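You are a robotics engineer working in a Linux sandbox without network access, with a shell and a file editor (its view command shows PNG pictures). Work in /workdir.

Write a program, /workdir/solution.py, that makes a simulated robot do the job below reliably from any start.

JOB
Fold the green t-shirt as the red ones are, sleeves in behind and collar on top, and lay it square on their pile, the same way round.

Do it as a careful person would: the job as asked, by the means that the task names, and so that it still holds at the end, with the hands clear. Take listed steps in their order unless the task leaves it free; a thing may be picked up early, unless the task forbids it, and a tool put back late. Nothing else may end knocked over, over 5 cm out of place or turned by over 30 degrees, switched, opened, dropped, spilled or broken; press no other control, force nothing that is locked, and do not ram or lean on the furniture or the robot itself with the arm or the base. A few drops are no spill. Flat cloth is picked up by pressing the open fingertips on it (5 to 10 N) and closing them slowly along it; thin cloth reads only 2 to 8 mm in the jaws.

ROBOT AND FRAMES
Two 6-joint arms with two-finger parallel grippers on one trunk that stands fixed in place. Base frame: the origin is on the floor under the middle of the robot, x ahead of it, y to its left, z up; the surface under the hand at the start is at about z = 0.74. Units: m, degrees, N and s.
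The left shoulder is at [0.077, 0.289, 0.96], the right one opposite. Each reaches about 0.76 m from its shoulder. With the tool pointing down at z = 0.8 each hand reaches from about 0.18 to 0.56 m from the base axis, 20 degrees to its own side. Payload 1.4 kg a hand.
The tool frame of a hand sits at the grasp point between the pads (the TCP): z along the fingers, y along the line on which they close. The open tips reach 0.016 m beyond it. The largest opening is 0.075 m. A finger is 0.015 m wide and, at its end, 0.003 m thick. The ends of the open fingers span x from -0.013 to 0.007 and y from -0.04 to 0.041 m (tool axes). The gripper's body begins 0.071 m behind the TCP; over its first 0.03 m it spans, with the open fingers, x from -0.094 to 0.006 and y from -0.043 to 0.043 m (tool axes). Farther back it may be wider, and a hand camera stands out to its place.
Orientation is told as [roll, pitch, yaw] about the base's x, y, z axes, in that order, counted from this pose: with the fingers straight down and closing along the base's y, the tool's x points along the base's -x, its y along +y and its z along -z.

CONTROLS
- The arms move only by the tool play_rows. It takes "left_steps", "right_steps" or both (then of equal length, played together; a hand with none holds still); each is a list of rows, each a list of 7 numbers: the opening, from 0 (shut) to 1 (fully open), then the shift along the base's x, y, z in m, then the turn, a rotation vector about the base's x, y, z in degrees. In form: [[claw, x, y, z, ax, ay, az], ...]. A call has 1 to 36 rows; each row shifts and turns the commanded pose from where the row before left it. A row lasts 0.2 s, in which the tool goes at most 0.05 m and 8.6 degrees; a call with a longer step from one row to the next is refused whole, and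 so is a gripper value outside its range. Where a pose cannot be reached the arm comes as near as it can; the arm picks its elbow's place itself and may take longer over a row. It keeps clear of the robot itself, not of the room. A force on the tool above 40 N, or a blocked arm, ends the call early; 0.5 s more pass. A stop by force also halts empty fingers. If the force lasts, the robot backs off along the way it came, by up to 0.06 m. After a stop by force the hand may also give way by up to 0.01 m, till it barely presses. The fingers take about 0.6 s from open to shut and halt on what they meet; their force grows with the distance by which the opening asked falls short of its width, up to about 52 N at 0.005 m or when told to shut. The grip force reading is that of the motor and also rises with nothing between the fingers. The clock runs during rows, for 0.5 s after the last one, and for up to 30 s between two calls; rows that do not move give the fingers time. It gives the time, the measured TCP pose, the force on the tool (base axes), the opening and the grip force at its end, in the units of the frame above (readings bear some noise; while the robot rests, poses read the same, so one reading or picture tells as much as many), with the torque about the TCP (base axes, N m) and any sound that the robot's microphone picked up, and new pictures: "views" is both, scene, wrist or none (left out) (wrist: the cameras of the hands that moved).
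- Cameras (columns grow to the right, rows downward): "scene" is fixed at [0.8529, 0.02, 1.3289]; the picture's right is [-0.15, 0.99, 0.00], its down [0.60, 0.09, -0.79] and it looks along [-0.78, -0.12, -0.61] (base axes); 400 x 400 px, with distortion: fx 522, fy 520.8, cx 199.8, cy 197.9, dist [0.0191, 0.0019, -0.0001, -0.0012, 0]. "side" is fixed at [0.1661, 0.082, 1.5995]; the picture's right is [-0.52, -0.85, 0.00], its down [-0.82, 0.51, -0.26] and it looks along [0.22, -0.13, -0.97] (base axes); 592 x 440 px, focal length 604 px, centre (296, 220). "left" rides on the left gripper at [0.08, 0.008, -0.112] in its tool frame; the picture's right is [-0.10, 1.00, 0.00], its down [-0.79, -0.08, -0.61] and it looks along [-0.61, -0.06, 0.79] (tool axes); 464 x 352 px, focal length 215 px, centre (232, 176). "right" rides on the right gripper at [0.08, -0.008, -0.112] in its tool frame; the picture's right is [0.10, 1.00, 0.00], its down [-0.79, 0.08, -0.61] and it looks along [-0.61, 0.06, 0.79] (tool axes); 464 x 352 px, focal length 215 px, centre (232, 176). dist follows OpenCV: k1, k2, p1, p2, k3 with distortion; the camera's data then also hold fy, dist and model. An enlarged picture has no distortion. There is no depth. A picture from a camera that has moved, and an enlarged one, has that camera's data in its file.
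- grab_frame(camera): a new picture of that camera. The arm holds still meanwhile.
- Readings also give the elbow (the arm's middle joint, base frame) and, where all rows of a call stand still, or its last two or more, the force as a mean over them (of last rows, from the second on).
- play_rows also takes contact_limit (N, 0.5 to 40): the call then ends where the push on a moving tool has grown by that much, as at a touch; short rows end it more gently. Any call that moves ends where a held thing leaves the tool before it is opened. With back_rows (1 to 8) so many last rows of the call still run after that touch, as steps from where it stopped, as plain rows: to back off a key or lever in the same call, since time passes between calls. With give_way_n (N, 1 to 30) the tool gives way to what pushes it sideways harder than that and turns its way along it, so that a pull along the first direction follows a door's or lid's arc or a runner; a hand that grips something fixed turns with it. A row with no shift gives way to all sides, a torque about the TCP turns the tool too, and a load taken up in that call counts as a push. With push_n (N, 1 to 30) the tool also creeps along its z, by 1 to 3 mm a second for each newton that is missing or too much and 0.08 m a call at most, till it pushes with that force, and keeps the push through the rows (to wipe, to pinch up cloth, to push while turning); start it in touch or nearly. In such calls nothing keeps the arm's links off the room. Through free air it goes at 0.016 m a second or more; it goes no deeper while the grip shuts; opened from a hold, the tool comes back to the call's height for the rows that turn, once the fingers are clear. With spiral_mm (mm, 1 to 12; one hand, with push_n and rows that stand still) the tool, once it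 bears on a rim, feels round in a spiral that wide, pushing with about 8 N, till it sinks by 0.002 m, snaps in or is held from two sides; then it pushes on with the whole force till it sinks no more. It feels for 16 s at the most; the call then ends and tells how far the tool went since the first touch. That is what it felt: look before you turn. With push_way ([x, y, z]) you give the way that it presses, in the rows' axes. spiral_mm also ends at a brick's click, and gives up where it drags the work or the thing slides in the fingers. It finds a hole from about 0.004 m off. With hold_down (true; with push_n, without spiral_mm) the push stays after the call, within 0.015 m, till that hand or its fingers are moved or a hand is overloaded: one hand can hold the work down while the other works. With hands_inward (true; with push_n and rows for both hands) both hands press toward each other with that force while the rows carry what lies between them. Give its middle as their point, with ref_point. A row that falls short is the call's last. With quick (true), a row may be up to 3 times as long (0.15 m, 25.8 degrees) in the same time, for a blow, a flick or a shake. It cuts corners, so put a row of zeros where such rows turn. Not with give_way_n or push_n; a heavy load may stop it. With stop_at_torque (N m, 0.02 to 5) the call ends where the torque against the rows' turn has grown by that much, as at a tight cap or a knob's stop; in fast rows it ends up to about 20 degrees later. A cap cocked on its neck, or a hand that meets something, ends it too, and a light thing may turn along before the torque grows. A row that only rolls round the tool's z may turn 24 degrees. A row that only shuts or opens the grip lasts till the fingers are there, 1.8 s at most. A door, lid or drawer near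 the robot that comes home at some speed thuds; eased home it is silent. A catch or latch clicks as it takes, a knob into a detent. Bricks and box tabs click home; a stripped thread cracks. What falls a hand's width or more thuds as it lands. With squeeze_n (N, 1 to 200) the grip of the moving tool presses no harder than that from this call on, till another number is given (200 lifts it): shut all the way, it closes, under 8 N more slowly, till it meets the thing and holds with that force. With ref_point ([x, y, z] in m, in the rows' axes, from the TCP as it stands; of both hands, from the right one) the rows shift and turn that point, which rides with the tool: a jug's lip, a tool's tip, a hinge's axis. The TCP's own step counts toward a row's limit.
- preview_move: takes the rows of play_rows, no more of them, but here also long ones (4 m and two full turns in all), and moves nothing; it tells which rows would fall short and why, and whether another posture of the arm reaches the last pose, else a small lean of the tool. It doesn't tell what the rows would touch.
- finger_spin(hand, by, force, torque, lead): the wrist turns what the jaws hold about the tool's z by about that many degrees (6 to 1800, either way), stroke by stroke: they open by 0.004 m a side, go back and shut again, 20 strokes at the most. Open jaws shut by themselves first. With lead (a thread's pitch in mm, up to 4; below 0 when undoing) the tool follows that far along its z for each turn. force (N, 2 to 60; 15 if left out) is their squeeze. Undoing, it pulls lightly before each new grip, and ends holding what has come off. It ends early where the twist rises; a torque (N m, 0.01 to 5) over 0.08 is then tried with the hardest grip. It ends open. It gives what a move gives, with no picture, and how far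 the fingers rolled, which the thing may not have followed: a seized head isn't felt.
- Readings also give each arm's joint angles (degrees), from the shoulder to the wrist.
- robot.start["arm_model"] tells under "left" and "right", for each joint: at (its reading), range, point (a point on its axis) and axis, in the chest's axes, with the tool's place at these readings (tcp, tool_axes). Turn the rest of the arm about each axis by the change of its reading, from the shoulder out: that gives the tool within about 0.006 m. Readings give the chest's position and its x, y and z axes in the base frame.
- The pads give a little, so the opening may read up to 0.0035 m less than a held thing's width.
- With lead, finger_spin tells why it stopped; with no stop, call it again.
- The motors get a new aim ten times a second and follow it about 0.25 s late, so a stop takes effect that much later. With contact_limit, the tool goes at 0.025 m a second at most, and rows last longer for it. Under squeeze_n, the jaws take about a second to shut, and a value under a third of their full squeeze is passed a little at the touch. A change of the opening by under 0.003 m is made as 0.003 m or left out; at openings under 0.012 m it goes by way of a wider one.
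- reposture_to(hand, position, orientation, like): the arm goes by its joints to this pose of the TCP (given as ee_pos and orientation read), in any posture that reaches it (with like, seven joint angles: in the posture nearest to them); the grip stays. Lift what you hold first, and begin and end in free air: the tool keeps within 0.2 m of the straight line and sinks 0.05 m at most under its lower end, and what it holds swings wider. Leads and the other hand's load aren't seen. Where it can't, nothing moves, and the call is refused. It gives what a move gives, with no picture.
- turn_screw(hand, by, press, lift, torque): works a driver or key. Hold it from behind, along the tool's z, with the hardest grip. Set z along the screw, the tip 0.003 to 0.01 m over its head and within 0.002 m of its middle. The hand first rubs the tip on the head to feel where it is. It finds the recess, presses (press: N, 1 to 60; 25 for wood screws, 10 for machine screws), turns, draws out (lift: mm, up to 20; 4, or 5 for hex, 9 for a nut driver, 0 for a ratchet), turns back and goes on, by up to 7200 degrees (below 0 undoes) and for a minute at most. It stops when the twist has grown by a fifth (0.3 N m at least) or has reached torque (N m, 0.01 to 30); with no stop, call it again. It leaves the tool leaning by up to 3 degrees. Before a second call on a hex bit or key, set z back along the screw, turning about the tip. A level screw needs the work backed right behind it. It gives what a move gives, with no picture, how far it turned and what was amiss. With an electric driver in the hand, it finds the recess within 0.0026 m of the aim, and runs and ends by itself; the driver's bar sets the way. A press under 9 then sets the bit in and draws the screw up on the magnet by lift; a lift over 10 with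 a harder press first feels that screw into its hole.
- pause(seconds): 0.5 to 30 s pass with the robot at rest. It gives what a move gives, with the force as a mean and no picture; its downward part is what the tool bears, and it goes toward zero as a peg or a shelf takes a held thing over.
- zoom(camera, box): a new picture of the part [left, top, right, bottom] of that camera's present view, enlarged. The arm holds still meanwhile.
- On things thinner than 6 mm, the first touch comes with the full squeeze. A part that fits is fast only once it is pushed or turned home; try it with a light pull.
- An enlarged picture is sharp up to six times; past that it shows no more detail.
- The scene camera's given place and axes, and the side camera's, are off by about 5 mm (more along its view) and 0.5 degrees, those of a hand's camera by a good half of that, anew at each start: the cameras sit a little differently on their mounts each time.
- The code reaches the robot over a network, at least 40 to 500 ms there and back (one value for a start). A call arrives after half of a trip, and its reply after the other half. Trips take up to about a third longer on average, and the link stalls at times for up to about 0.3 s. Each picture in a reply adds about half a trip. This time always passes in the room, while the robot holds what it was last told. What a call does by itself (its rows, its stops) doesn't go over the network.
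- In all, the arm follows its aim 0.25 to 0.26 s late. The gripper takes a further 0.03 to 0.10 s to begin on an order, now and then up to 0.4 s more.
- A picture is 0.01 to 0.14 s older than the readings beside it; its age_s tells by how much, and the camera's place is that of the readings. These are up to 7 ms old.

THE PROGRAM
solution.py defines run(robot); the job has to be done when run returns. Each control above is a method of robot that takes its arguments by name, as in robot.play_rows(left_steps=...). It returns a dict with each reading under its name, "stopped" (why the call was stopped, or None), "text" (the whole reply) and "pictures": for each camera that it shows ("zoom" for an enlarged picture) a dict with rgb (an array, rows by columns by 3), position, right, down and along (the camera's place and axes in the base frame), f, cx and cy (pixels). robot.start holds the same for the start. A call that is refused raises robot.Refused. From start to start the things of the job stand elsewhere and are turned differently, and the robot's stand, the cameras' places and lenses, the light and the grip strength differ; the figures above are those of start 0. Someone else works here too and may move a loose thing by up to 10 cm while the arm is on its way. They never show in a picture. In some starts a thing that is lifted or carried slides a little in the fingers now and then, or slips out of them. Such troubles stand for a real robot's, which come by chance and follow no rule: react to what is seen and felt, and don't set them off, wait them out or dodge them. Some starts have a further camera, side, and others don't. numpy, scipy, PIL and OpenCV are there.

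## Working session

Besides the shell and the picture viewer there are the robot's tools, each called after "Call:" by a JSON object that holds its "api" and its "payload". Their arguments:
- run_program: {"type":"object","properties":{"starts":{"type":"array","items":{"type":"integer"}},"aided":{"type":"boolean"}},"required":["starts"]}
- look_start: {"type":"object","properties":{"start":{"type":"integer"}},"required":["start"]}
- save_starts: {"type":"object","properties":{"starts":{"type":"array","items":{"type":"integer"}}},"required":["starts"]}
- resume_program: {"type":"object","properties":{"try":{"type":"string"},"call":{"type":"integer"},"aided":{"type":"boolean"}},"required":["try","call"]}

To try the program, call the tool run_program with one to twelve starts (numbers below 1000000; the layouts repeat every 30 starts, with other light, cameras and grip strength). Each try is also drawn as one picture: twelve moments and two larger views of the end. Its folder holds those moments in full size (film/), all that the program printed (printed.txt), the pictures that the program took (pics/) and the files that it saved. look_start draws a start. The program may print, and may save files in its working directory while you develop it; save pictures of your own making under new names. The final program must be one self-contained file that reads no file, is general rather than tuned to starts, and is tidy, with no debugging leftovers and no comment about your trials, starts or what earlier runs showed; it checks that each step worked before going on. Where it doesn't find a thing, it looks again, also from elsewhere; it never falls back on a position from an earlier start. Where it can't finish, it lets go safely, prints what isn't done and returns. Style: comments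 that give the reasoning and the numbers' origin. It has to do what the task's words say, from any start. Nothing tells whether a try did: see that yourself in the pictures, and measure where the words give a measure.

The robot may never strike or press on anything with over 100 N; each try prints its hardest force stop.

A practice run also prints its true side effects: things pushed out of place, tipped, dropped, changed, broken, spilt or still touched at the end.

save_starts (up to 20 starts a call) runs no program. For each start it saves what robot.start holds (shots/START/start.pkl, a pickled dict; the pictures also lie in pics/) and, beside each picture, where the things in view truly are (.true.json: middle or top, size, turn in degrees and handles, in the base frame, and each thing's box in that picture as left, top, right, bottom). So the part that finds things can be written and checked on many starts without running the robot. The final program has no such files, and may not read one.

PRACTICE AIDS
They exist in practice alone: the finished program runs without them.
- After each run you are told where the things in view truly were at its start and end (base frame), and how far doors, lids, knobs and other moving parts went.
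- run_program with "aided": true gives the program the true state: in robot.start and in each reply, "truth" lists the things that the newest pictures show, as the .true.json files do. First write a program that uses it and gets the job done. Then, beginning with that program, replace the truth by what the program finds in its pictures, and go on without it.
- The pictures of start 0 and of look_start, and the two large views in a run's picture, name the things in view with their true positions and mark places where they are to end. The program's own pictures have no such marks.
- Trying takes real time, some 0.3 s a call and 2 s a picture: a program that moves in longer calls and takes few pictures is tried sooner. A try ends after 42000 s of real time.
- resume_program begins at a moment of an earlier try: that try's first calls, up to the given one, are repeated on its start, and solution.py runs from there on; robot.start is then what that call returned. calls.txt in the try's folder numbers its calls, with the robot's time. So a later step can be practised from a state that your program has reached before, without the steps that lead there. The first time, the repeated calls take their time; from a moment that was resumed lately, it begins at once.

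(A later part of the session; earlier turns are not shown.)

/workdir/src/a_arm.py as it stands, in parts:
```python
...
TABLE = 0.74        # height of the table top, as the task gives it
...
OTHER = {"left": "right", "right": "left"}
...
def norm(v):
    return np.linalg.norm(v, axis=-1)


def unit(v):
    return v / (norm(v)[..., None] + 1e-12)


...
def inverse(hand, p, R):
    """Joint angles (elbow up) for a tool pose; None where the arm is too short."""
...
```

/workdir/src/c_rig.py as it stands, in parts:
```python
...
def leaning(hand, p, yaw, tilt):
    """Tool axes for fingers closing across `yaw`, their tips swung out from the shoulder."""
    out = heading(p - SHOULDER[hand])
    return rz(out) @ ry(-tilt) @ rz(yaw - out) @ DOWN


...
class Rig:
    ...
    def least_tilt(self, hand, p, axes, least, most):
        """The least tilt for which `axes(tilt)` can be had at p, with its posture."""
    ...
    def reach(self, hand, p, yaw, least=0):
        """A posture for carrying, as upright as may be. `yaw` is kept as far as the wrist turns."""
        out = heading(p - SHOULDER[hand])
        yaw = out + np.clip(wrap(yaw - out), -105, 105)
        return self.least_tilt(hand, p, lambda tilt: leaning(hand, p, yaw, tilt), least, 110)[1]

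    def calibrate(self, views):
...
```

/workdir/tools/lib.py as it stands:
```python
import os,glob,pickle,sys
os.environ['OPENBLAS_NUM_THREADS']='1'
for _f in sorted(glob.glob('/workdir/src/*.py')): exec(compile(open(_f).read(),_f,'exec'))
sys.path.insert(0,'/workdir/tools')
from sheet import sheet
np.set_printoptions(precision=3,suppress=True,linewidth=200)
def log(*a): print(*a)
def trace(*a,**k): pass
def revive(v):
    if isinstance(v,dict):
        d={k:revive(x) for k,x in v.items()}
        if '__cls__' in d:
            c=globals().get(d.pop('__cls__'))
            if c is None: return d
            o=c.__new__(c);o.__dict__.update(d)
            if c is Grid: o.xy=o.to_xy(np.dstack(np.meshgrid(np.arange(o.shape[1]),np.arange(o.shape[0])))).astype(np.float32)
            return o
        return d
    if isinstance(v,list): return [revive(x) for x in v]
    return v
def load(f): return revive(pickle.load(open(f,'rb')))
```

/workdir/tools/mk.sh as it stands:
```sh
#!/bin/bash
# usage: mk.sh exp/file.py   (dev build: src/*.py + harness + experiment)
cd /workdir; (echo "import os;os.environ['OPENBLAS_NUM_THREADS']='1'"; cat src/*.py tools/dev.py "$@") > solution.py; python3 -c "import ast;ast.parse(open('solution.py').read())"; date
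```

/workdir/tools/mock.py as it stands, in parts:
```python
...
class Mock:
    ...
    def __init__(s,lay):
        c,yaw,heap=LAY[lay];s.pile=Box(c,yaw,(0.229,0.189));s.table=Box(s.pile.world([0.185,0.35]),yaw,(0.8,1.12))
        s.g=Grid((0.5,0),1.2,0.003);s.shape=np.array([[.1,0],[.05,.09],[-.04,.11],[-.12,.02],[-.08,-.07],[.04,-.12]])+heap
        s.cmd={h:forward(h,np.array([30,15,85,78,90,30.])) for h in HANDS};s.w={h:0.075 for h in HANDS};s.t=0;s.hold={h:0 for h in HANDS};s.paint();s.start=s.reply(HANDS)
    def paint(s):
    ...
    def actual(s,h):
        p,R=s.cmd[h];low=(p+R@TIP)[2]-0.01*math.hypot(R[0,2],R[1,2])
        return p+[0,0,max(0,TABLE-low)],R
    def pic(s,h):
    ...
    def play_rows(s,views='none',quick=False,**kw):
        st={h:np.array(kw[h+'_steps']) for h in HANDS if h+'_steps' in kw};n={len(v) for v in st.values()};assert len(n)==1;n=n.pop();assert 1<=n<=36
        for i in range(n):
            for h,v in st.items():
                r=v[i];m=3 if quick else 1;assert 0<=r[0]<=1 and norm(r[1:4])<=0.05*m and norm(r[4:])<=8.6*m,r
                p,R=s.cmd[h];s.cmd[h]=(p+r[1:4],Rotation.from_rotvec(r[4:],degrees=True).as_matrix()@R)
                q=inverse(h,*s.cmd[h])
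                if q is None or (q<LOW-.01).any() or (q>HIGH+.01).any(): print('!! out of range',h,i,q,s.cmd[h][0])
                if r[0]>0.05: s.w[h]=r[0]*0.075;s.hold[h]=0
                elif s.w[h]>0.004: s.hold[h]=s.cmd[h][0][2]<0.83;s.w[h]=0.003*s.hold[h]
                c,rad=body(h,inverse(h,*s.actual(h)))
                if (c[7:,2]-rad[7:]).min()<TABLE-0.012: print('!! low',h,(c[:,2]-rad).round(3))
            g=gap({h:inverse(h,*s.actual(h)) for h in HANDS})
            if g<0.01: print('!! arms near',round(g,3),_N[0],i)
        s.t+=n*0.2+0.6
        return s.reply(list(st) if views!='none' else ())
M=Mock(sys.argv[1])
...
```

View /workdir/v/a.jpg

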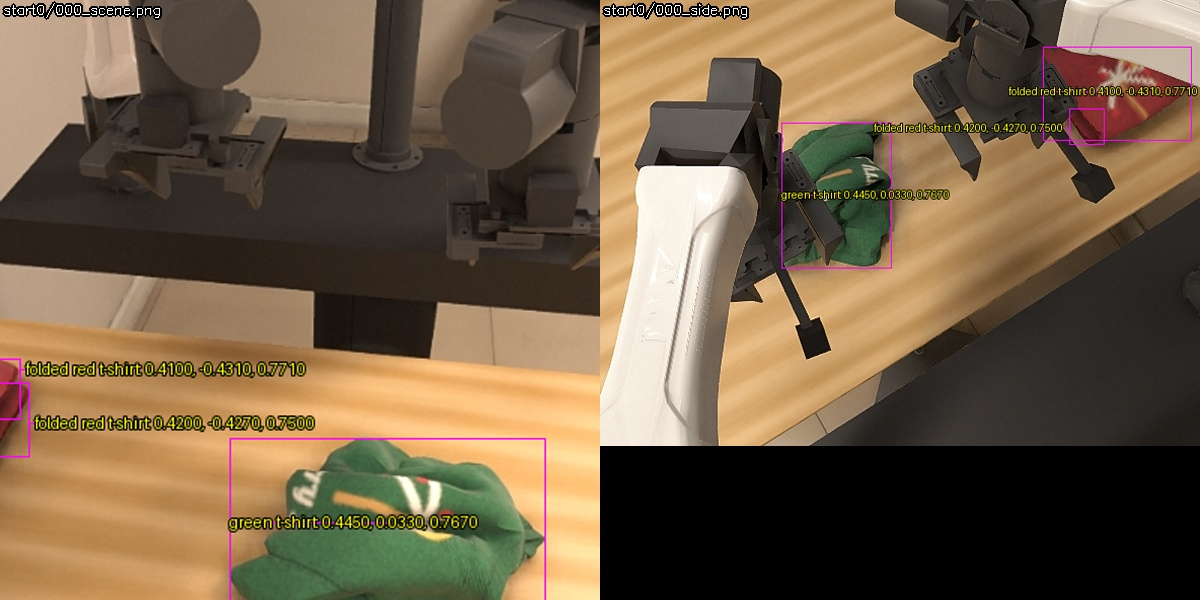

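```bash
cd /workdir && python3 - <<'E'
import re
s=open('src/c_rig.py').read()
old='''        return self.least_tilt(hand, p, lambda tilt: leaning(hand, p, yaw, tilt), least, 110)[1]
'''
new='''        q = self.least_tilt(hand, p, lambda tilt: leaning(hand, p, yaw, tilt), least, 110)[1]
        if q is None:   # close to the robot the tips have to swing inward
            q = self.least_tilt(hand, p, lambda tilt: leaning(hand, p, yaw, -tilt), -least, 30)[1]
        return q
'''
assert old in s
open('src/c_rig.py','w').write(s.replace(old,new))
m=open('tools/mock.py').read()
# give the mock a little tension: hands that both hold can't part by more than M.span
m=m.replace("        return p+[0,0,max(0,TABLE-low)],R","""        if all(s.hold.values()):
            d=s.cmd[OTHER[h]][0]-p;over=norm(d)-s.span
            if over>0: p=p+unit(d)*over/2
        return p+[0,0,max(0,TABLE-low)],R""")
m=m.replace("s.t=0;s.hold","s.t=0;s.span=0.5;s.hold")
m=m.replace("s.w[h]=0.003*s.hold[h]\n","s.w[h]=0.003*s.hold[h];s.span=norm(s.cmd['left'][0]-s.cmd['right'][0])+0.05\n")
open('tools/mock.py','w').write(m)
E
tools/mk.sh exp/e6.py; for l in 0 2 9 27; do python3 tools/mock.py $l 2>&1 | tail -8; grep -A12 Traceback /tmp/mock/log.txt | tail -8; done
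```

```text
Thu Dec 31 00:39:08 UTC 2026
EXC TypeError("'NoneType' object is not subscriptable")
time 66.59999999999998 calls 37 cpu 2.428706148
    spread(B,y0,norm(G[0][0]-G[1][0]),xn,0.42 if last in('HH','SS') else 0.35)
    ~~~~~~^^^^^^^^^^^^^^^^^^^^^^^^^^^^^^^^^^^^^^^^^^^^^^^^^^^^^^^^^^^^^^^^^^^^
  File "/workdir/solution.py", line 950, in spread
    rig.move({h:[q[h] for q in qs] for h in HANDS},0.24)
    ~~~~~~~~^^^^^^^^^^^^^^^^^^^^^^^^^^^^^^^^^^^^^^^^^^^^
  File "/workdir/solution.py", line 555, in move
    return self.play(postures, grips, views)
           ~~~~~~~~~^^^^^^^^^^^^^^^^^^^^^^^^
EXC TypeError("'NoneType' object is not subscriptable")
time 50.999999999999986 calls 29 cpu 2.23932799
    spread(B,y0,L-0.02,xn,0.33);last='first'
    ~~~~~~^^^^^^^^^^^^^^^^^^^^^
  File "/workdir/solution.py", line 950, in spread
    rig.move({h:[q[h] for q in qs] for h in HANDS},0.24)
    ~~~~~~~~^^^^^^^^^^^^^^^^^^^^^^^^^^^^^^^^^^^^^^^^^^^^
  File "/workdir/solution.py", line 555, in move
    return self.play(postures, grips, views)
           ~~~~~~~~~^^^^^^^^^^^^^^^^^^^^^^^^
EXC TypeError("'NoneType' object is not subscriptable")
time 67.99999999999997 calls 38 cpu 2.484535643
    spread(B,y0,norm(G[0][0]-G[1][0]),xn,0.42 if last in('HH','SS') else 0.35)
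    ~~~~~~^^^^^^^^^^^^^^^^^^^^^^^^^^^^^^^^^^^^^^^^^^^^^^^^^^^^^^^^^^^^^^^^^^^^
  File "/workdir/solution.py", line 950, in spread
    rig.move({h:[q[h] for q in qs] for h in HANDS},0.24)
    ~~~~~~~~^^^^^^^^^^^^^^^^^^^^^^^^^^^^^^^^^^^^^^^^^^^^
  File "/workdir/solution.py", line 555, in move
    return self.play(postures, grips, views)
           ~~~~~~~~~^^^^^^^^^^^^^^^^^^^^^^^^
EXC TypeError("'NoneType' object is not subscriptable")
time 66.99999999999997 calls 36 cpu 3.228375797
    spread(B,y0,norm(G[0][0]-G[1][0]),xn,0.42 if last in('HH','SS') else 0.35)
    ~~~~~~^^^^^^^^^^^^^^^^^^^^^^^^^^^^^^^^^^^^^^^^^^^^^^^^^^^^^^^^^^^^^^^^^^^^
  File "/workdir/solution.py", line 947, in spread
    q=Q(xf,z,want+0.03);rig.move({h:[q[h]] for h in HANDS},0.1)
                        ~~~~~~~~^^^^^^^^^^^^^^^^^^^^^^^^^^^^^^^
  File "/workdir/solution.py", line 555, in move
    return self.play(postures, grips, views)
           ~~~~~~~~~^^^^^^^^^^^^^^^^^^^^^^^^
```

```bash
cd /workdir && python3 - <<'E'
m=open('tools/mock.py').read()
m=m.replace("if over>0: p=p+unit(d)*over/2","if over>0 and inverse(h,p+unit(d)*over/2,R) is not None: p=p+unit(d)*over/2")
m=m.replace("s.span=norm(s.cmd['left'][0]-s.cmd['right'][0])+0.05","s.span=max(0.3,norm(s.cmd['left'][0]-s.cmd['right'][0])+0.05)")
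open('tools/mock.py','w').write(m)
E
for l in 0 2 9 27; do python3 tools/mock.py $l 2>&1 | tail -8; grep -A12 Traceback /tmp/mock/log.txt | tail -8; done; grep -v '^   # str' /tmp/mock/log.txt | cut -c1-170 | tail -42
```

```text
time 93.59999999999997 calls 51 cpu 3.014212768
!! arms near -0.013 43 2
!! arms near -0.03 43 3
!! arms near -0.032 43 4
!! arms near -0.016 43 5
time 96.99999999999996 calls 53 cpu 3.994929525
time 94.99999999999996 calls 52 cpu 3.91340207
time 96.79999999999995 calls 53 cpu 3.528925386
22 [37.4|2] play_rows r11:[ 0.321 -0.375  0.856] F[0, 0, 0] w0.003
23 [39.2|2] play_rows l6:[0.446 0.081 1.232] F[0, 0, 0] w0.0
   # trail 1 0.0082
24 [41.6|2] play_rows l9:[0.462 0.033 0.856] F[0, 0, 0] w0.03375
25 [45.4|2] play_rows l16:[0.45  0.037 0.757] F[0, 0, 0] w0.003
   # pinched {'left': (array([0.449, 0.034, 0.741]), array([0.462, 0.03 ]), -90, 0.0, np.float64(0.003))}
26 [47.8|2] play_rows l9:[0.641 0.143 1.118] F[0, 0, 0] w0.003 r9:[ 0.639 -0.328  1.117] F[0, 0, 0] w0.003
27 [48.6|2] play_rows l1:[0.641 0.157 1.118] F[0, 0, 0] w0.003 r1:[ 0.639 -0.343  1.117] F[0, 0, 0] w0.003
28 [49.4|2] play_rows l1:[0.641 0.157 1.118] F[0, 0, 0] w0.003 r1:[ 0.639 -0.343  1.117] F[0, 0, 0] w0.003
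29 [52.4|2] play_rows l12:[0.273 0.152 0.768] F[0, 0, 0] w0.003 r12:[ 0.271 -0.341  0.768] F[0, 0, 0] w0.003
30 [54.2|2] play_rows l6:[0.273 0.152 0.848] F[0, 0, 0] w0.045 r6:[ 0.271 -0.341  0.848] F[0, 0, 0] w0.045
31 [56.6|2] play_rows l9:[0.409 0.151 1.234] F[0, 0, 0] w0.0 r9:[ 0.426 -0.137  1.12 ] F[0, 0, 0] w0.0
   # laid 2 0.119
   # pair HH [[ 0.6   0.14]
 [ 0.6  -0.14]] [np.True_, np.True_, np.False_, np.True_, np.True_]
32 [59.0|2] play_rows l9:[0.575 0.119 0.857] F[0, 0, 0] w0.03375 r9:[ 0.575 -0.121  0.857] F[0, 0, 0] w0.03375
33 [62.8|2] play_rows l16:[0.552 0.125 0.757] F[0, 0, 0] w0.003 r16:[ 0.553 -0.128  0.757] F[0, 0, 0] w0.003
   # pinched {'left': (array([0.558, 0.131, 0.743]), array([0.583, 0.124]), 37, 20.0, np.float64(0.003)), 'right': (array([ 0.558, -0.133,  0.743]), array([ 0.583, -0.127
34 [65.4|2] play_rows l10:[0.714 0.033 1.198] F[0, 0, 0] w0.003 r10:[ 0.714 -0.222  1.2  ] F[0, 0, 0] w0.003
35 [66.2|2] play_rows l1:[0.714 0.048 1.198] F[0, 0, 0] w0.003 r1:[ 0.714 -0.236  1.2  ] F[0, 0, 0] w0.003
36 [67.0|2] play_rows l1:[0.714 0.057 1.199] F[0, 0, 0] w0.003 r1:[ 0.714 -0.245  1.2  ] F[0, 0, 0] w0.003
37 [67.8|2] play_rows l1:[0.714 0.077 1.199] F[0, 0, 0] w0.003 r1:[ 0.714 -0.245  1.2  ] F[0, 0, 0] w0.003
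38 [68.6|3] play_rows l1:[0.714 0.092 1.199] F[0, 0, 0] w0.003 r1:[ 0.714 -0.245  1.2  ] F[0, 0, 0] w0.003
39 [72.0|3] play_rows l14:[0.272 0.055 0.768] F[0, 0, 0] w0.003 r14:[ 0.272 -0.247  0.768] F[0, 0, 0] w0.003
40 [73.8|3] play_rows l6:[0.272 0.068 0.848] F[0, 0, 0] w0.045 r6:[ 0.272 -0.26   0.848] F[0, 0, 0] w0.045
41 [75.8|3] play_rows l7:[0.409 0.151 1.234] F[0, 0, 0] w0.0 r7:[ 0.439 -0.28   1.234] F[0, 0, 0] w0.0
   # laid 2 0.1189
   # pair SS [array([ 0.25, -0.09]), array([0.25, 0.09])] [np.True_, np.True_, np.False_, np.True_, np.True_]
42 [77.6|3] play_rows l6:[0.276 0.09  0.856] F[0, 0, 0] w0.03375 r6:[ 0.276 -0.09   0.856] F[0, 0, 0] w0.03375
43 [81.4|3] play_rows l16:[0.274 0.096 0.756] F[0, 0, 0] w0.003 r16:[ 0.274 -0.096  0.756] F[0, 0, 0] w0.003
   # pinched {'left': (array([0.277, 0.096, 0.74 ]), array([0.279, 0.09 ]), 0, 0.0, np.float64(0.003)), 'right': (array([ 0.277, -0.096,  0.74 ]), array([ 0.279, -0.09 ])
44 [84.6|3] play_rows l13:[ 0.716 -0.001  1.194] F[0, 0, 0] w0.003 r13:[ 0.714 -0.188  1.199] F[0, 0, 0] w0.003
45 [85.4|3] play_rows l1:[0.715 0.014 1.195] F[0, 0, 0] w0.003 r1:[ 0.714 -0.203  1.199] F[0, 0, 0] w0.003
46 [86.2|3] play_rows l1:[0.715 0.029 1.196] F[0, 0, 0] w0.003 r1:[ 0.714 -0.218  1.199] F[0, 0, 0] w0.003
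47 [87.0|3] play_rows l1:[0.715 0.044 1.196] F[0, 0, 0] w0.003 r1:[ 0.714 -0.232  1.199] F[0, 0, 0] w0.003
48 [87.8|3] play_rows l1:[0.715 0.056 1.197] F[0, 0, 0] w0.003 r1:[ 0.714 -0.244  1.199] F[0, 0, 0] w0.003
49 [88.6|3] play_rows l1:[0.715 0.073 1.197] F[0, 0, 0] w0.003 r1:[ 0.714 -0.244  1.199] F[0, 0, 0] w0.003
50 [89.4|3] play_rows l1:[0.714 0.088 1.197] F[0, 0, 0] w0.003 r1:[ 0.714 -0.244  1.199] F[0, 0, 0] w0.003
51 [92.8|3] play_rows l14:[0.271 0.054 0.768] F[0, 0, 0] w0.003 r14:[ 0.271 -0.246  0.768] F[0, 0, 0] w0.003
52 [94.6|3] play_rows l6:[0.271 0.058 0.848] F[0, 0, 0] w0.045 r6:[ 0.271 -0.25   0.848] F[0, 0, 0] w0.045
53 [96.8|3] play_rows l8:[0.409 0.151 1.234] F[0, 0, 0] w0.0 r8:[ 0.426 -0.137  1.12 ] F[0, 0, 0] w0.0
   # laid 2 0.119
```

Call:
{"api": "run_program", "payload": {"starts": [0,1,2,3,4,5,18,19,21,23,8,14], "aided": true}}

```text
start 0: the program ran to its end; ended at 106 s after 51 calls; force stops 0; side effects: none; picture: runs/010_start0/film.png
truly, at the start (base frame, m): green t-shirt middle [0.445, 0.033, 0.767], its own corners (two of the hem, then the upper outer ends) [[0.434, 0.119, 0.742], [0.435, 0.077, 0.742], [0.497, -0.016, 0.741], [0.393, 0.094, 0.751]], the middle of its top edge [0.438, 0.127, 0.743], 24% lying open; folded red t-shirt middle [0.41, -0.431, 0.771], turned -89.0 degrees; folded red t-shirt middle [0.42, -0.427, 0.75], turned -91.0 degrees
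truly, at the end (base frame, m): green t-shirt middle [0.364, 0.005, 0.747], its own corners (two of the hem, then the upper outer ends) [[0.562, 0.16, 0.742], [0.565, -0.145, 0.742], [0.355, -0.084, 0.759], [0.348, 0.113, 0.761]], the middle of its top edge [0.3, -0.005, 0.75], 64% lying open

start 1: the program ran to its end; ended at 123 s after 49 calls; force stops 0; side effects: none; picture: runs/010_start1/film.png
truly, at the start (base frame, m): green t-shirt middle [0.377, -0.067, 0.767], its own corners (two of the hem, then the upper outer ends) [[0.355, 0.018, 0.742], [0.362, -0.024, 0.742], [0.434, -0.11, 0.741], [0.318, -0.012, 0.751]], the middle of its top edge [0.359, 0.025, 0.743], 24% lying open; folded red t-shirt middle [0.36, -0.481, 0.771], turned -89.0 degrees; folded red t-shirt middle [0.37, -0.477, 0.75], turned -91.0 degrees
truly, at the end (base frame, m): green t-shirt middle [0.365, 0.005, 0.747], its own corners (two of the hem, then the upper outer ends) [[0.568, 0.167, 0.742], [0.574, -0.148, 0.742], [0.349, -0.1, 0.769], [0.345, 0.054, 0.757]], the middle of its top edge [0.29, 0.007, 0.746], 68% lying open

start 2: the program ran to its end; ended at 97 s after 41 calls; force stops 0; side effects: none; picture: runs/010_start2/film.png
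truly, at the start (base frame, m): green t-shirt middle [0.47, -0.303, 0.767], its own corners (two of the hem, then the upper outer ends) [[0.451, -0.218, 0.742], [0.456, -0.26, 0.742], [0.525, -0.347, 0.741], [0.413, -0.246, 0.751]], the middle of its top edge [0.454, -0.211, 0.743], 24% lying open
truly, at the end (base frame, m): green t-shirt middle [0.7, -0.129, 0.755], its own corners (two of the hem, then the upper outer ends) [[0.738, 0.068, 0.743], [0.778, -0.008, 0.743], [0.728, -0.16, 0.779], [0.652, -0.095, 0.741]], the middle of its top edge [0.596, -0.229, 0.744], 36% lying open

start 3: the program ran to its end; ended at 114 s after 51 calls; force stops 0; side effects: none; picture: runs/010_start3/film.png
truly, at the start (base frame, m): green t-shirt middle [0.383, -0.029, 0.767], its own corners (two of the hem, then the upper outer ends) [[0.382, 0.058, 0.742], [0.378, 0.016, 0.742], [0.428, -0.084, 0.741], [0.339, 0.038, 0.751]], the middle of its top edge [0.387, 0.064, 0.743], 24% lying open; folded red t-shirt middle [0.41, -0.431, 0.771], turned -89.0 degrees; folded red t-shirt middle [0.42, -0.427, 0.75], turned -91.0 degrees
truly, at the end (base frame, m): green t-shirt middle [0.356, 0.014, 0.747], its own corners (two of the hem, then the upper outer ends) [[0.561, 0.175, 0.742], [0.552, -0.116, 0.748], [0.326, -0.129, 0.756], [0.325, 0.141, 0.755]], the middle of its top edge [0.283, -0.002, 0.75], 68% lying open

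start 4: the program ran to its end; ended at 148 s after 68 calls; force stops 0; side effects: none; picture: runs/010_start4/film.png
truly, at the start (base frame, m): green t-shirt middle [0.371, -0.178, 0.767], its own corners (two of the hem, then the upper outer ends) [[0.358, -0.092, 0.742], [0.36, -0.134, 0.742], [0.424, -0.225, 0.741], [0.318, -0.118, 0.751]], the middle of its top edge [0.362, -0.085, 0.743], 24% lying open
truly, at the end (base frame, m): green t-shirt middle [0.362, -0.034, 0.747], its own corners (two of the hem, then the upper outer ends) [[0.561, 0.13, 0.742], [0.58, -0.17, 0.742], [0.338, -0.187, 0.754], [0.339, 0.07, 0.762]], the middle of its top edge [0.279, -0.048, 0.75], 70% lying open

start 5: the program ran to its end; ended at 167 s after 80 calls; force stops 0; side effects: none; picture: runs/010_start5/film.png
truly, at the start (base frame, m): green t-shirt middle [0.418, -0.192, 0.767], its own corners (two of the hem, then the upper outer ends) [[0.427, -0.106, 0.742], [0.419, -0.147, 0.742], [0.457, -0.252, 0.741], [0.382, -0.121, 0.751]], the middle of its top edge [0.433, -0.1, 0.743], 24% lying open; folded red t-shirt middle [0.36, -0.581, 0.771], turned -89.0 degrees; folded red t-shirt middle [0.37, -0.577, 0.75], turned -91.0 degrees
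truly, at the end (base frame, m): green t-shirt middle [0.32, -0.058, 0.749], its own corners (two of the hem, then the upper outer ends) [[0.28, 0.187, 0.742], [0.374, -0.001, 0.742], [0.22, -0.141, 0.748], [0.522, 0.016, 0.748]], the middle of its top edge [0.383, -0.174, 0.742], 55% lying open

start 18: the program ran to its end; ended at 154 s after 71 calls; force stops 0; side effects: none; picture: runs/010_start18/film.png
truly, at the start (base frame, m): green t-shirt middle [0.327, -0.148, 0.767], its own corners (two of the hem, then the upper outer ends) [[0.351, -0.064, 0.742], [0.335, -0.103, 0.742], [0.355, -0.213, 0.741], [0.304, -0.071, 0.751]], the middle of its top edge [0.358, -0.059, 0.743], 24% lying open; folded red t-shirt middle [0.36, -0.581, 0.771], turned -89.0 degrees; folded red t-shirt middle [0.37, -0.577, 0.75], turned -91.0 degrees
truly, at the end (base frame, m): green t-shirt middle [0.3, -0.069, 0.755], its own corners (two of the hem, then the upper outer ends) [[0.247, 0.154, 0.748], [0.262, -0.115, 0.787], [0.338, -0.186, 0.754], [0.493, -0.053, 0.743]], the middle of its top edge [0.273, -0.048, 0.755], 33% lying open

start 19: the program ran to its end; ended at 76 s after 38 calls; force stops 0; side effects: none; picture: runs/010_start19/film.png
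truly, at the start (base frame, m): green t-shirt middle [0.402, -0.167, 0.767], its own corners (two of the hem, then the upper outer ends) [[0.367, -0.087, 0.742], [0.38, -0.127, 0.742], [0.465, -0.2, 0.741], [0.335, -0.122, 0.751]], the middle of its top edge [0.369, -0.079, 0.743], 24% lying open; folded red t-shirt middle [0.36, -0.631, 0.771], turned -89.0 degrees; folded red t-shirt middle [0.37, -0.627, 0.75], turned -91.0 degrees
truly, at the end (base frame, m): green t-shirt middle [0.291, -0.04, 0.752], its own corners (two of the hem, then the upper outer ends) [[0.258, 0.215, 0.743], [0.322, 0.056, 0.746], [0.267, -0.173, 0.768], [0.49, 0.024, 0.75]], the middle of its top edge [0.306, -0.109, 0.747], 44% lying open
EXC Trouble("the hands don't get over the cloth")

start 21: the program ran to its end; ended at 86 s after 44 calls; force stops 0; side effects: none; picture: runs/010_start21/film.png
truly, at the start (base frame, m): green t-shirt middle [0.409, -0.04, 0.767], its own corners (two of the hem, then the upper outer ends) [[0.399, 0.046, 0.742], [0.4, 0.004, 0.742], [0.46, -0.09, 0.741], [0.359, 0.022, 0.751]], the middle of its top edge [0.404, 0.053, 0.743], 24% lying open; folded red t-shirt middle [0.41, -0.431, 0.771], turned -89.0 degrees
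truly, at the end (base frame, m): green t-shirt middle [0.409, -0.002, 0.746], its own corners (two of the hem, then the upper outer ends) [[0.256, 0.15, 0.758], [0.247, -0.139, 0.779], [0.488, -0.154, 0.741], [0.51, 0.224, 0.75]], the middle of its top edge [0.6, 0.004, 0.742], 82% lying open

start 23: the program ran to its end; ended at 99 s after 44 calls; force stops 0; side effects: none; picture: runs/010_start23/film.png
truly, at the start (base frame, m): green t-shirt middle [0.468, -0.33, 0.767], its own corners (two of the hem, then the upper outer ends) [[0.46, -0.244, 0.742], [0.46, -0.286, 0.742], [0.518, -0.381, 0.741], [0.419, -0.267, 0.751]], the middle of its top edge [0.464, -0.237, 0.743], 24% lying open
truly, at the end (base frame, m): green t-shirt middle [0.405, -0.114, 0.745], its own corners (two of the hem, then the upper outer ends) [[0.28, 0.059, 0.754], [0.508, 0.106, 0.742], [0.644, -0.146, 0.741], [0.26, -0.276, 0.757]], the middle of its top edge [0.444, -0.301, 0.742], 88% lying open

start 8: the program ran to its end; ended at 98 s after 47 calls; force stops 0; side effects: party tee is still touched; picture: runs/010_start8/film.png
truly, at the start (base frame, m): green t-shirt middle [0.362, -0.208, 0.767], its own corners (two of the hem, then the upper outer ends) [[0.366, -0.121, 0.742], [0.36, -0.162, 0.742], [0.405, -0.265, 0.741], [0.322, -0.138, 0.751]], the middle of its top edge [0.371, -0.114, 0.743], 24% lying open; folded red t-shirt middle [0.41, -0.681, 0.771], turned -89.0 degrees
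truly, at the end (base frame, m): green t-shirt middle [0.382, -0.222, 0.963], its own corners (two of the hem, then the upper outer ends) [[0.371, -0.15, 0.893], [0.432, -0.191, 0.745], [0.372, -0.214, 0.766], [0.378, -0.265, 1.201]], the middle of its top edge [0.318, -0.203, 1.003], 14% lying open

start 14: the program ran to its end; ended at 105 s after 46 calls; force stops 0; side effects: none; picture: runs/010_start14/film.png
truly, at the start (base frame, m): green t-shirt middle [0.501, -0.298, 0.767], its own corners (two of the hem, then the upper outer ends) [[0.523, -0.213, 0.742], [0.508, -0.253, 0.742], [0.53, -0.363, 0.741], [0.476, -0.221, 0.751]], the middle of its top edge [0.53, -0.208, 0.743], 24% lying open; folded red t-shirt middle [0.46, -0.681, 0.771], turned -89.0 degrees; folded red t-shirt middle [0.47, -0.677, 0.75], turned -91.0 degrees
truly, at the end (base frame, m): green t-shirt middle [0.418, -0.055, 0.747], its own corners (two of the hem, then the upper outer ends) [[0.293, 0.085, 0.76], [0.492, 0.169, 0.742], [0.641, -0.066, 0.741], [0.28, -0.22, 0.748]], the middle of its top edge [0.468, -0.221, 0.742], 77% lying open
```

```bash
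cd /workdir; python3 tools/tops.py v/a.jpg 5 390 runs/010_start{0,1,3,21,23,14}/tr_*laid.pkl; ls runs/010_start*/tr_*laid.pkl | cut -d/ -f2 | uniq -c | tr '\n' ' '
```

```text
      3 010_start0       3 010_start1       2 010_start14       4 010_start18       1 010_start19       2 010_start2       2 010_start21       2 010_start23       3 010_start3       4 010_start4       4 010_start5       2 010_start8 
```

View /workdir/v/a.jpg

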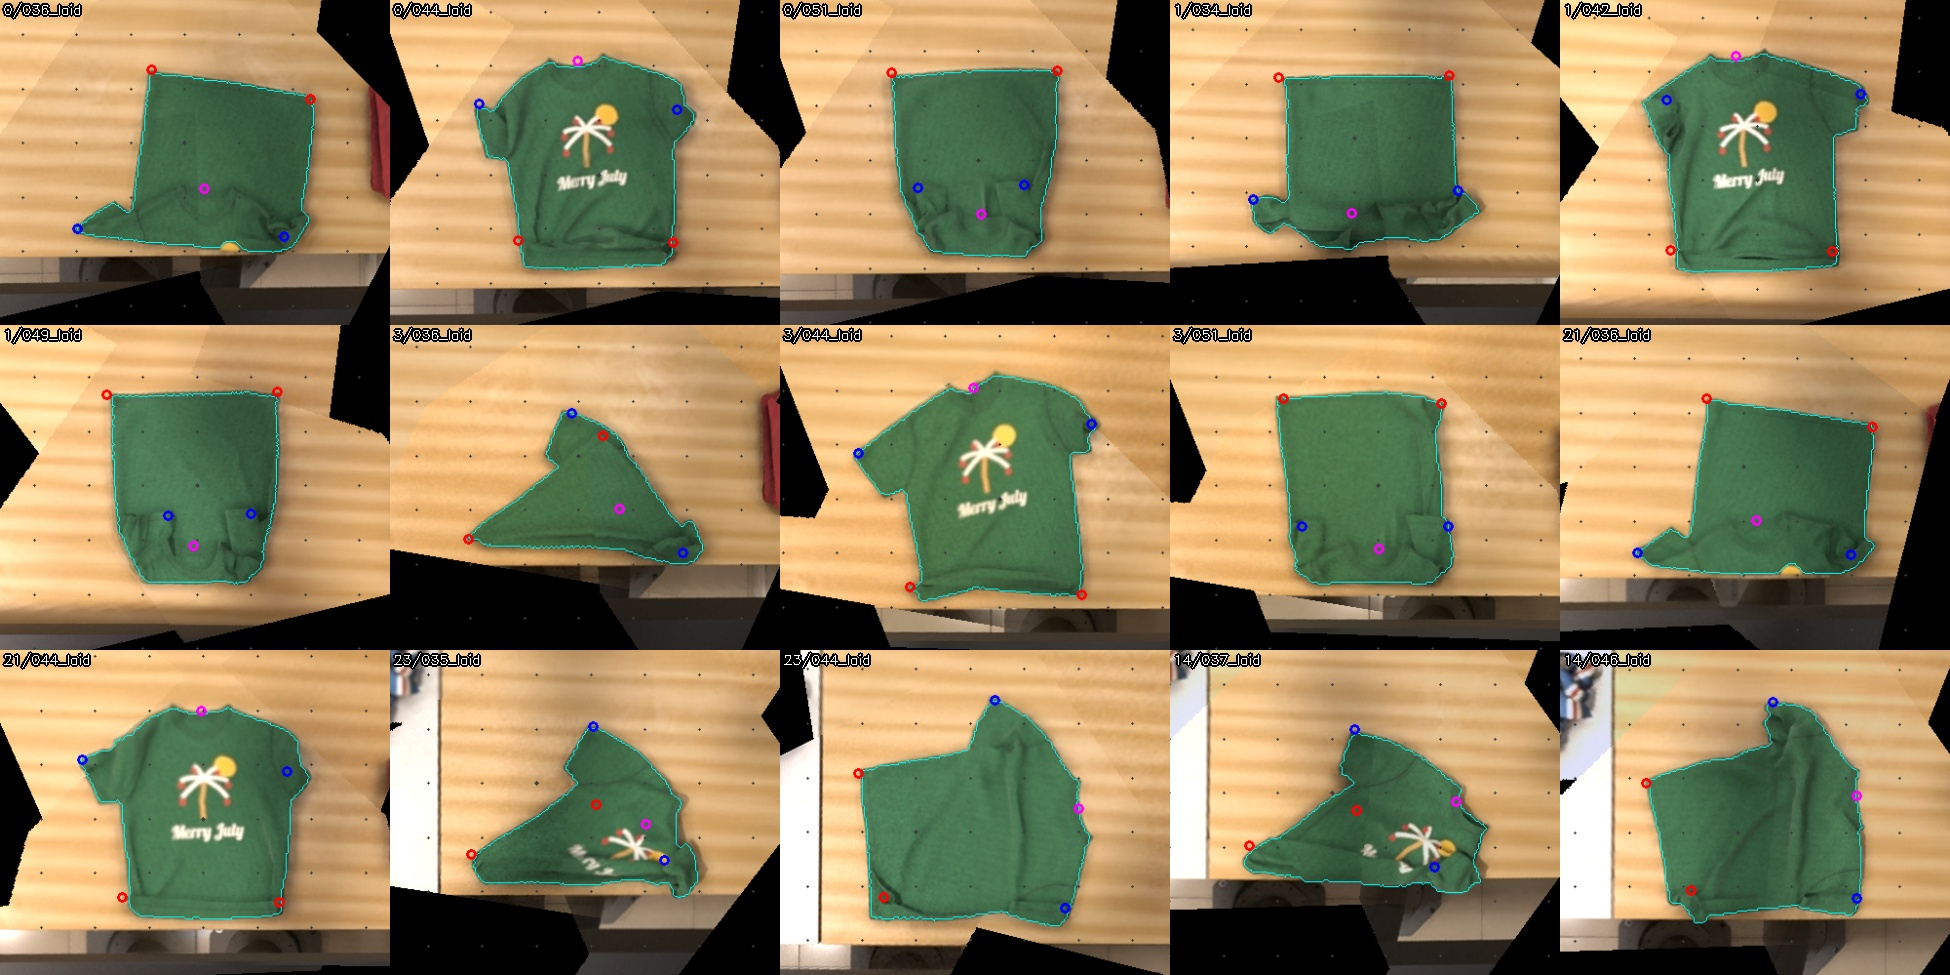

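```bash
cd /workdir
python3 tools/tops.py v/a.jpg 6 325 runs/010_start{2,4,5,18,19,8}/tr_*laid.pkl; for s in 2 8 19 23 14 21; do echo == $s; grep -v '^   T\|stretch' runs/010_start$s/log.txt | tail -7 | cut -c1-260; done
```

```text
== 2
   # pinched {'left': (array([0.349, 0.013, 0.745]), array([0.351, 0.015]), -121, 0.0, 0.001), 'right': (array([ 0.357, -0.294,  0.749]), array([ 0.355, -0.295]), -53, 0.0, 0.0053)}
39 [91.9|1076] play_rows l10:[0.715 0.066 1.12 ] F[-9.5, 3.4, -3.5] w0.0007 r10:[ 0.706 -0.251  1.112] F[-10.5, 0.2, -5.7] w0.0023
40 [94.1|1106] play_rows l6:[0.719 0.066 1.199] F[9.7, -4.1, 3.9] w0.0455 r6:[ 0.707 -0.251  1.192] F[-4.0, -0.4, -2.4] w0.0449
41 [96.5|1111] play_rows l7:[0.302 0.075 1.153] F[0.7, 4.9, -2.1] w0.0 r7:[ 0.432 -0.215  1.224] F[0.6, -1.1, 1.1] w0.0
   # laid 2 0.0815
   # pair sl [[ 0.728 -0.16 ]
 [ 0.652 -0.095]] [np.True_, np.True_, np.True_, np.True_, np.True_]
== 8
43 [92.1|1082] play_rows l6:[0.264 0.115 0.771] F[1.5, 0.0, 1.3] w0.0446 r6:[ 0.246 -0.227  0.763] F[1.7, -0.7, 0.0] w0.045 |!! left hand out of reach, approached as far as the arm can: row 1 (row 1: the arm would meet the robot's body; short by 0.001 m and 4.
44 [93.0|1098] play_rows l5:[0.264 0.115 0.771] F[0.7, -0.9, 0.5] w0.0446 r5:[ 0.247 -0.225  0.765] F[-1.7, -1.0, -1.1] w0.045 |!! left hand out of reach, approached as far as the arm can: row 1 (row 1: the arm would meet the robot's body; short by 0.005 m and
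45 [93.8|1114] play_rows l4:[0.264 0.115 0.771] F[1.1, -1.5, 0.0] w0.0446 r4:[ 0.25  -0.223  0.768] F[-1.1, -1.2, -1.2] w0.045 |!! left hand out of reach, approached as far as the arm can: row 1 (row 1: the arm would meet the robot's body; short by 0.006 m and
46 [94.7|1128] play_rows l3:[0.264 0.115 0.771] F[1.2, -0.8, 0.6] w0.0446 r3:[ 0.251 -0.222  0.778] F[3.1, 0.3, -3.1] w0.045 |!! left hand out of reach, approached as far as the arm can: row 1 (row 1: the arm would meet the robot's body; short by 0.015 m and 3
47 [98.1|1179] play_rows l13:[0.406 0.159 1.225] F[-0.7, -0.2, -1.8] w0.0 r13:[ 0.369 -0.255  1.23 ] F[-0.5, 1.3, -2.5] w0.0025
   # laid 2 0.0581
   # pair any (array([ 0.32 , -0.177]), array([ 0.732, -0.219])) [np.True_, np.False_, np.False_, np.False_, np.True_]
== 19
  File "solution.py", line 817, in pinch
    self.hover(spots, opening)
    ~~~~~~~~~~^^^^^^^^^^^^^^^^
  File "solution.py", line 812, in hover
    raise Trouble("the hands don't get over the cloth")
<run_path>.Trouble: the hands don't get over the cloth

== 23
41 [93.3|1124] play_rows l13:[0.255 0.059 0.77 ] F[-2.5, 4.7, 2.2] w0.0035 r13:[ 0.249 -0.262  0.771] F[3.3, -0.5, 0.1] w0.0023 |!! left hand out of reach, approached as far as the arm can: row 13 (row 13: the arm would meet the robot's body; short by 0.008 m 
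42 [94.8|1152] play_rows l6:[0.253 0.065 0.768] F[-0.2, -0.4, -0.9] w0.0453 r6:[ 0.241 -0.266  0.769] F[2.3, -0.8, -1.8] w0.0446 |!! left hand out of reach, approached as far as the arm can: row 1 (row 1: the arm would meet the robot's body; short by 0.002 m a
43 [96.5|1174] play_rows l5:[0.255 0.065 0.849] F[-0.4, 1.1, -1.7] w0.0453 r5:[ 0.251 -0.262  0.846] F[5.7, 1.6, -1.2] w0.0446
44 [98.7|1184] play_rows l6:[ 0.284 -0.008  1.194] F[-1.1, 3.5, -4.0] w0.0 r6:[ 0.44  -0.279  1.226] F[-5.5, 4.3, -8.4] w0.0
   # laid 2 0.1273
   # pair sl [[ 0.644 -0.146]
 [ 0.26  -0.276]] [np.False_, np.True_, np.True_, np.True_, np.True_]
== 14
43 [96.8|1092] play_rows l1:[0.644 0.117 1.139] F[9.8, -5.5, 5.0] w0.0032 r1:[ 0.655 -0.217  1.126] F[-3.3, 2.7, -3.2] w0.0019
44 [100.0|1147] play_rows l12:[0.269 0.095 0.768] F[4.6, -3.0, -0.3] w0.0032 r12:[ 0.271 -0.209  0.769] F[3.1, 0.5, -0.1] w0.0019
45 [102.2|1180] play_rows l6:[0.264 0.103 0.844] F[-5.1, 3.8, -0.7] w0.0445 r6:[ 0.265 -0.215  0.846] F[2.6, -1.3, -1.0] w0.0453
46 [104.9|1186] play_rows l9:[0.429 0.214 1.23 ] F[-1.9, -0.9, -1.7] w0.0 r9:[ 0.429 -0.136  1.117] F[-0.4, -1.4, -1.8] w0.0
   # laid 2 0.1142
   # pair sl [[ 0.641 -0.066]
 [ 0.28  -0.22 ]] [np.False_, np.True_, np.True_, np.True_, np.True_]
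== 21
40 [78.4|1043] play_rows l1:[0.694 0.15  1.199] F[9.6, -3.9, 4.8] w0.003 r1:[ 0.695 -0.151  1.195] F[-1.6, 1.1, -0.3] w0.0033
41 [79.2|1054] play_rows l1:[0.693 0.156 1.196] F[-9.0, -0.8, -5.7] w0.003 r1:[ 0.693 -0.156  1.194] F[6.9, 4.7, 2.0] w0.0033
42 [82.6|1113] play_rows l14:[0.244 0.14  0.767] F[1.9, -0.1, 2.4] w0.003 r14:[ 0.246 -0.14   0.766] F[1.8, 0.2, 1.5] w0.0033
43 [84.4|1143] play_rows l6:[0.238 0.149 0.844] F[-0.1, -1.1, -2.8] w0.0449 r6:[ 0.24  -0.148  0.844] F[-3.1, -2.3, -0.7] w0.0452
44 [86.2|1157] play_rows l6:[0.354 0.201 1.229] F[-1.2, -0.4, -0.9] w0.0 r6:[ 0.352 -0.201  1.227] F[-0.9, 1.8, -2.8] w0.0
   # laid 2 0.1203
   # pair SS [array([0.6  , 0.094]), array([ 0.6  , -0.086])] [np.True_, np.True_, np.False_, np.True_, np.True_]
```

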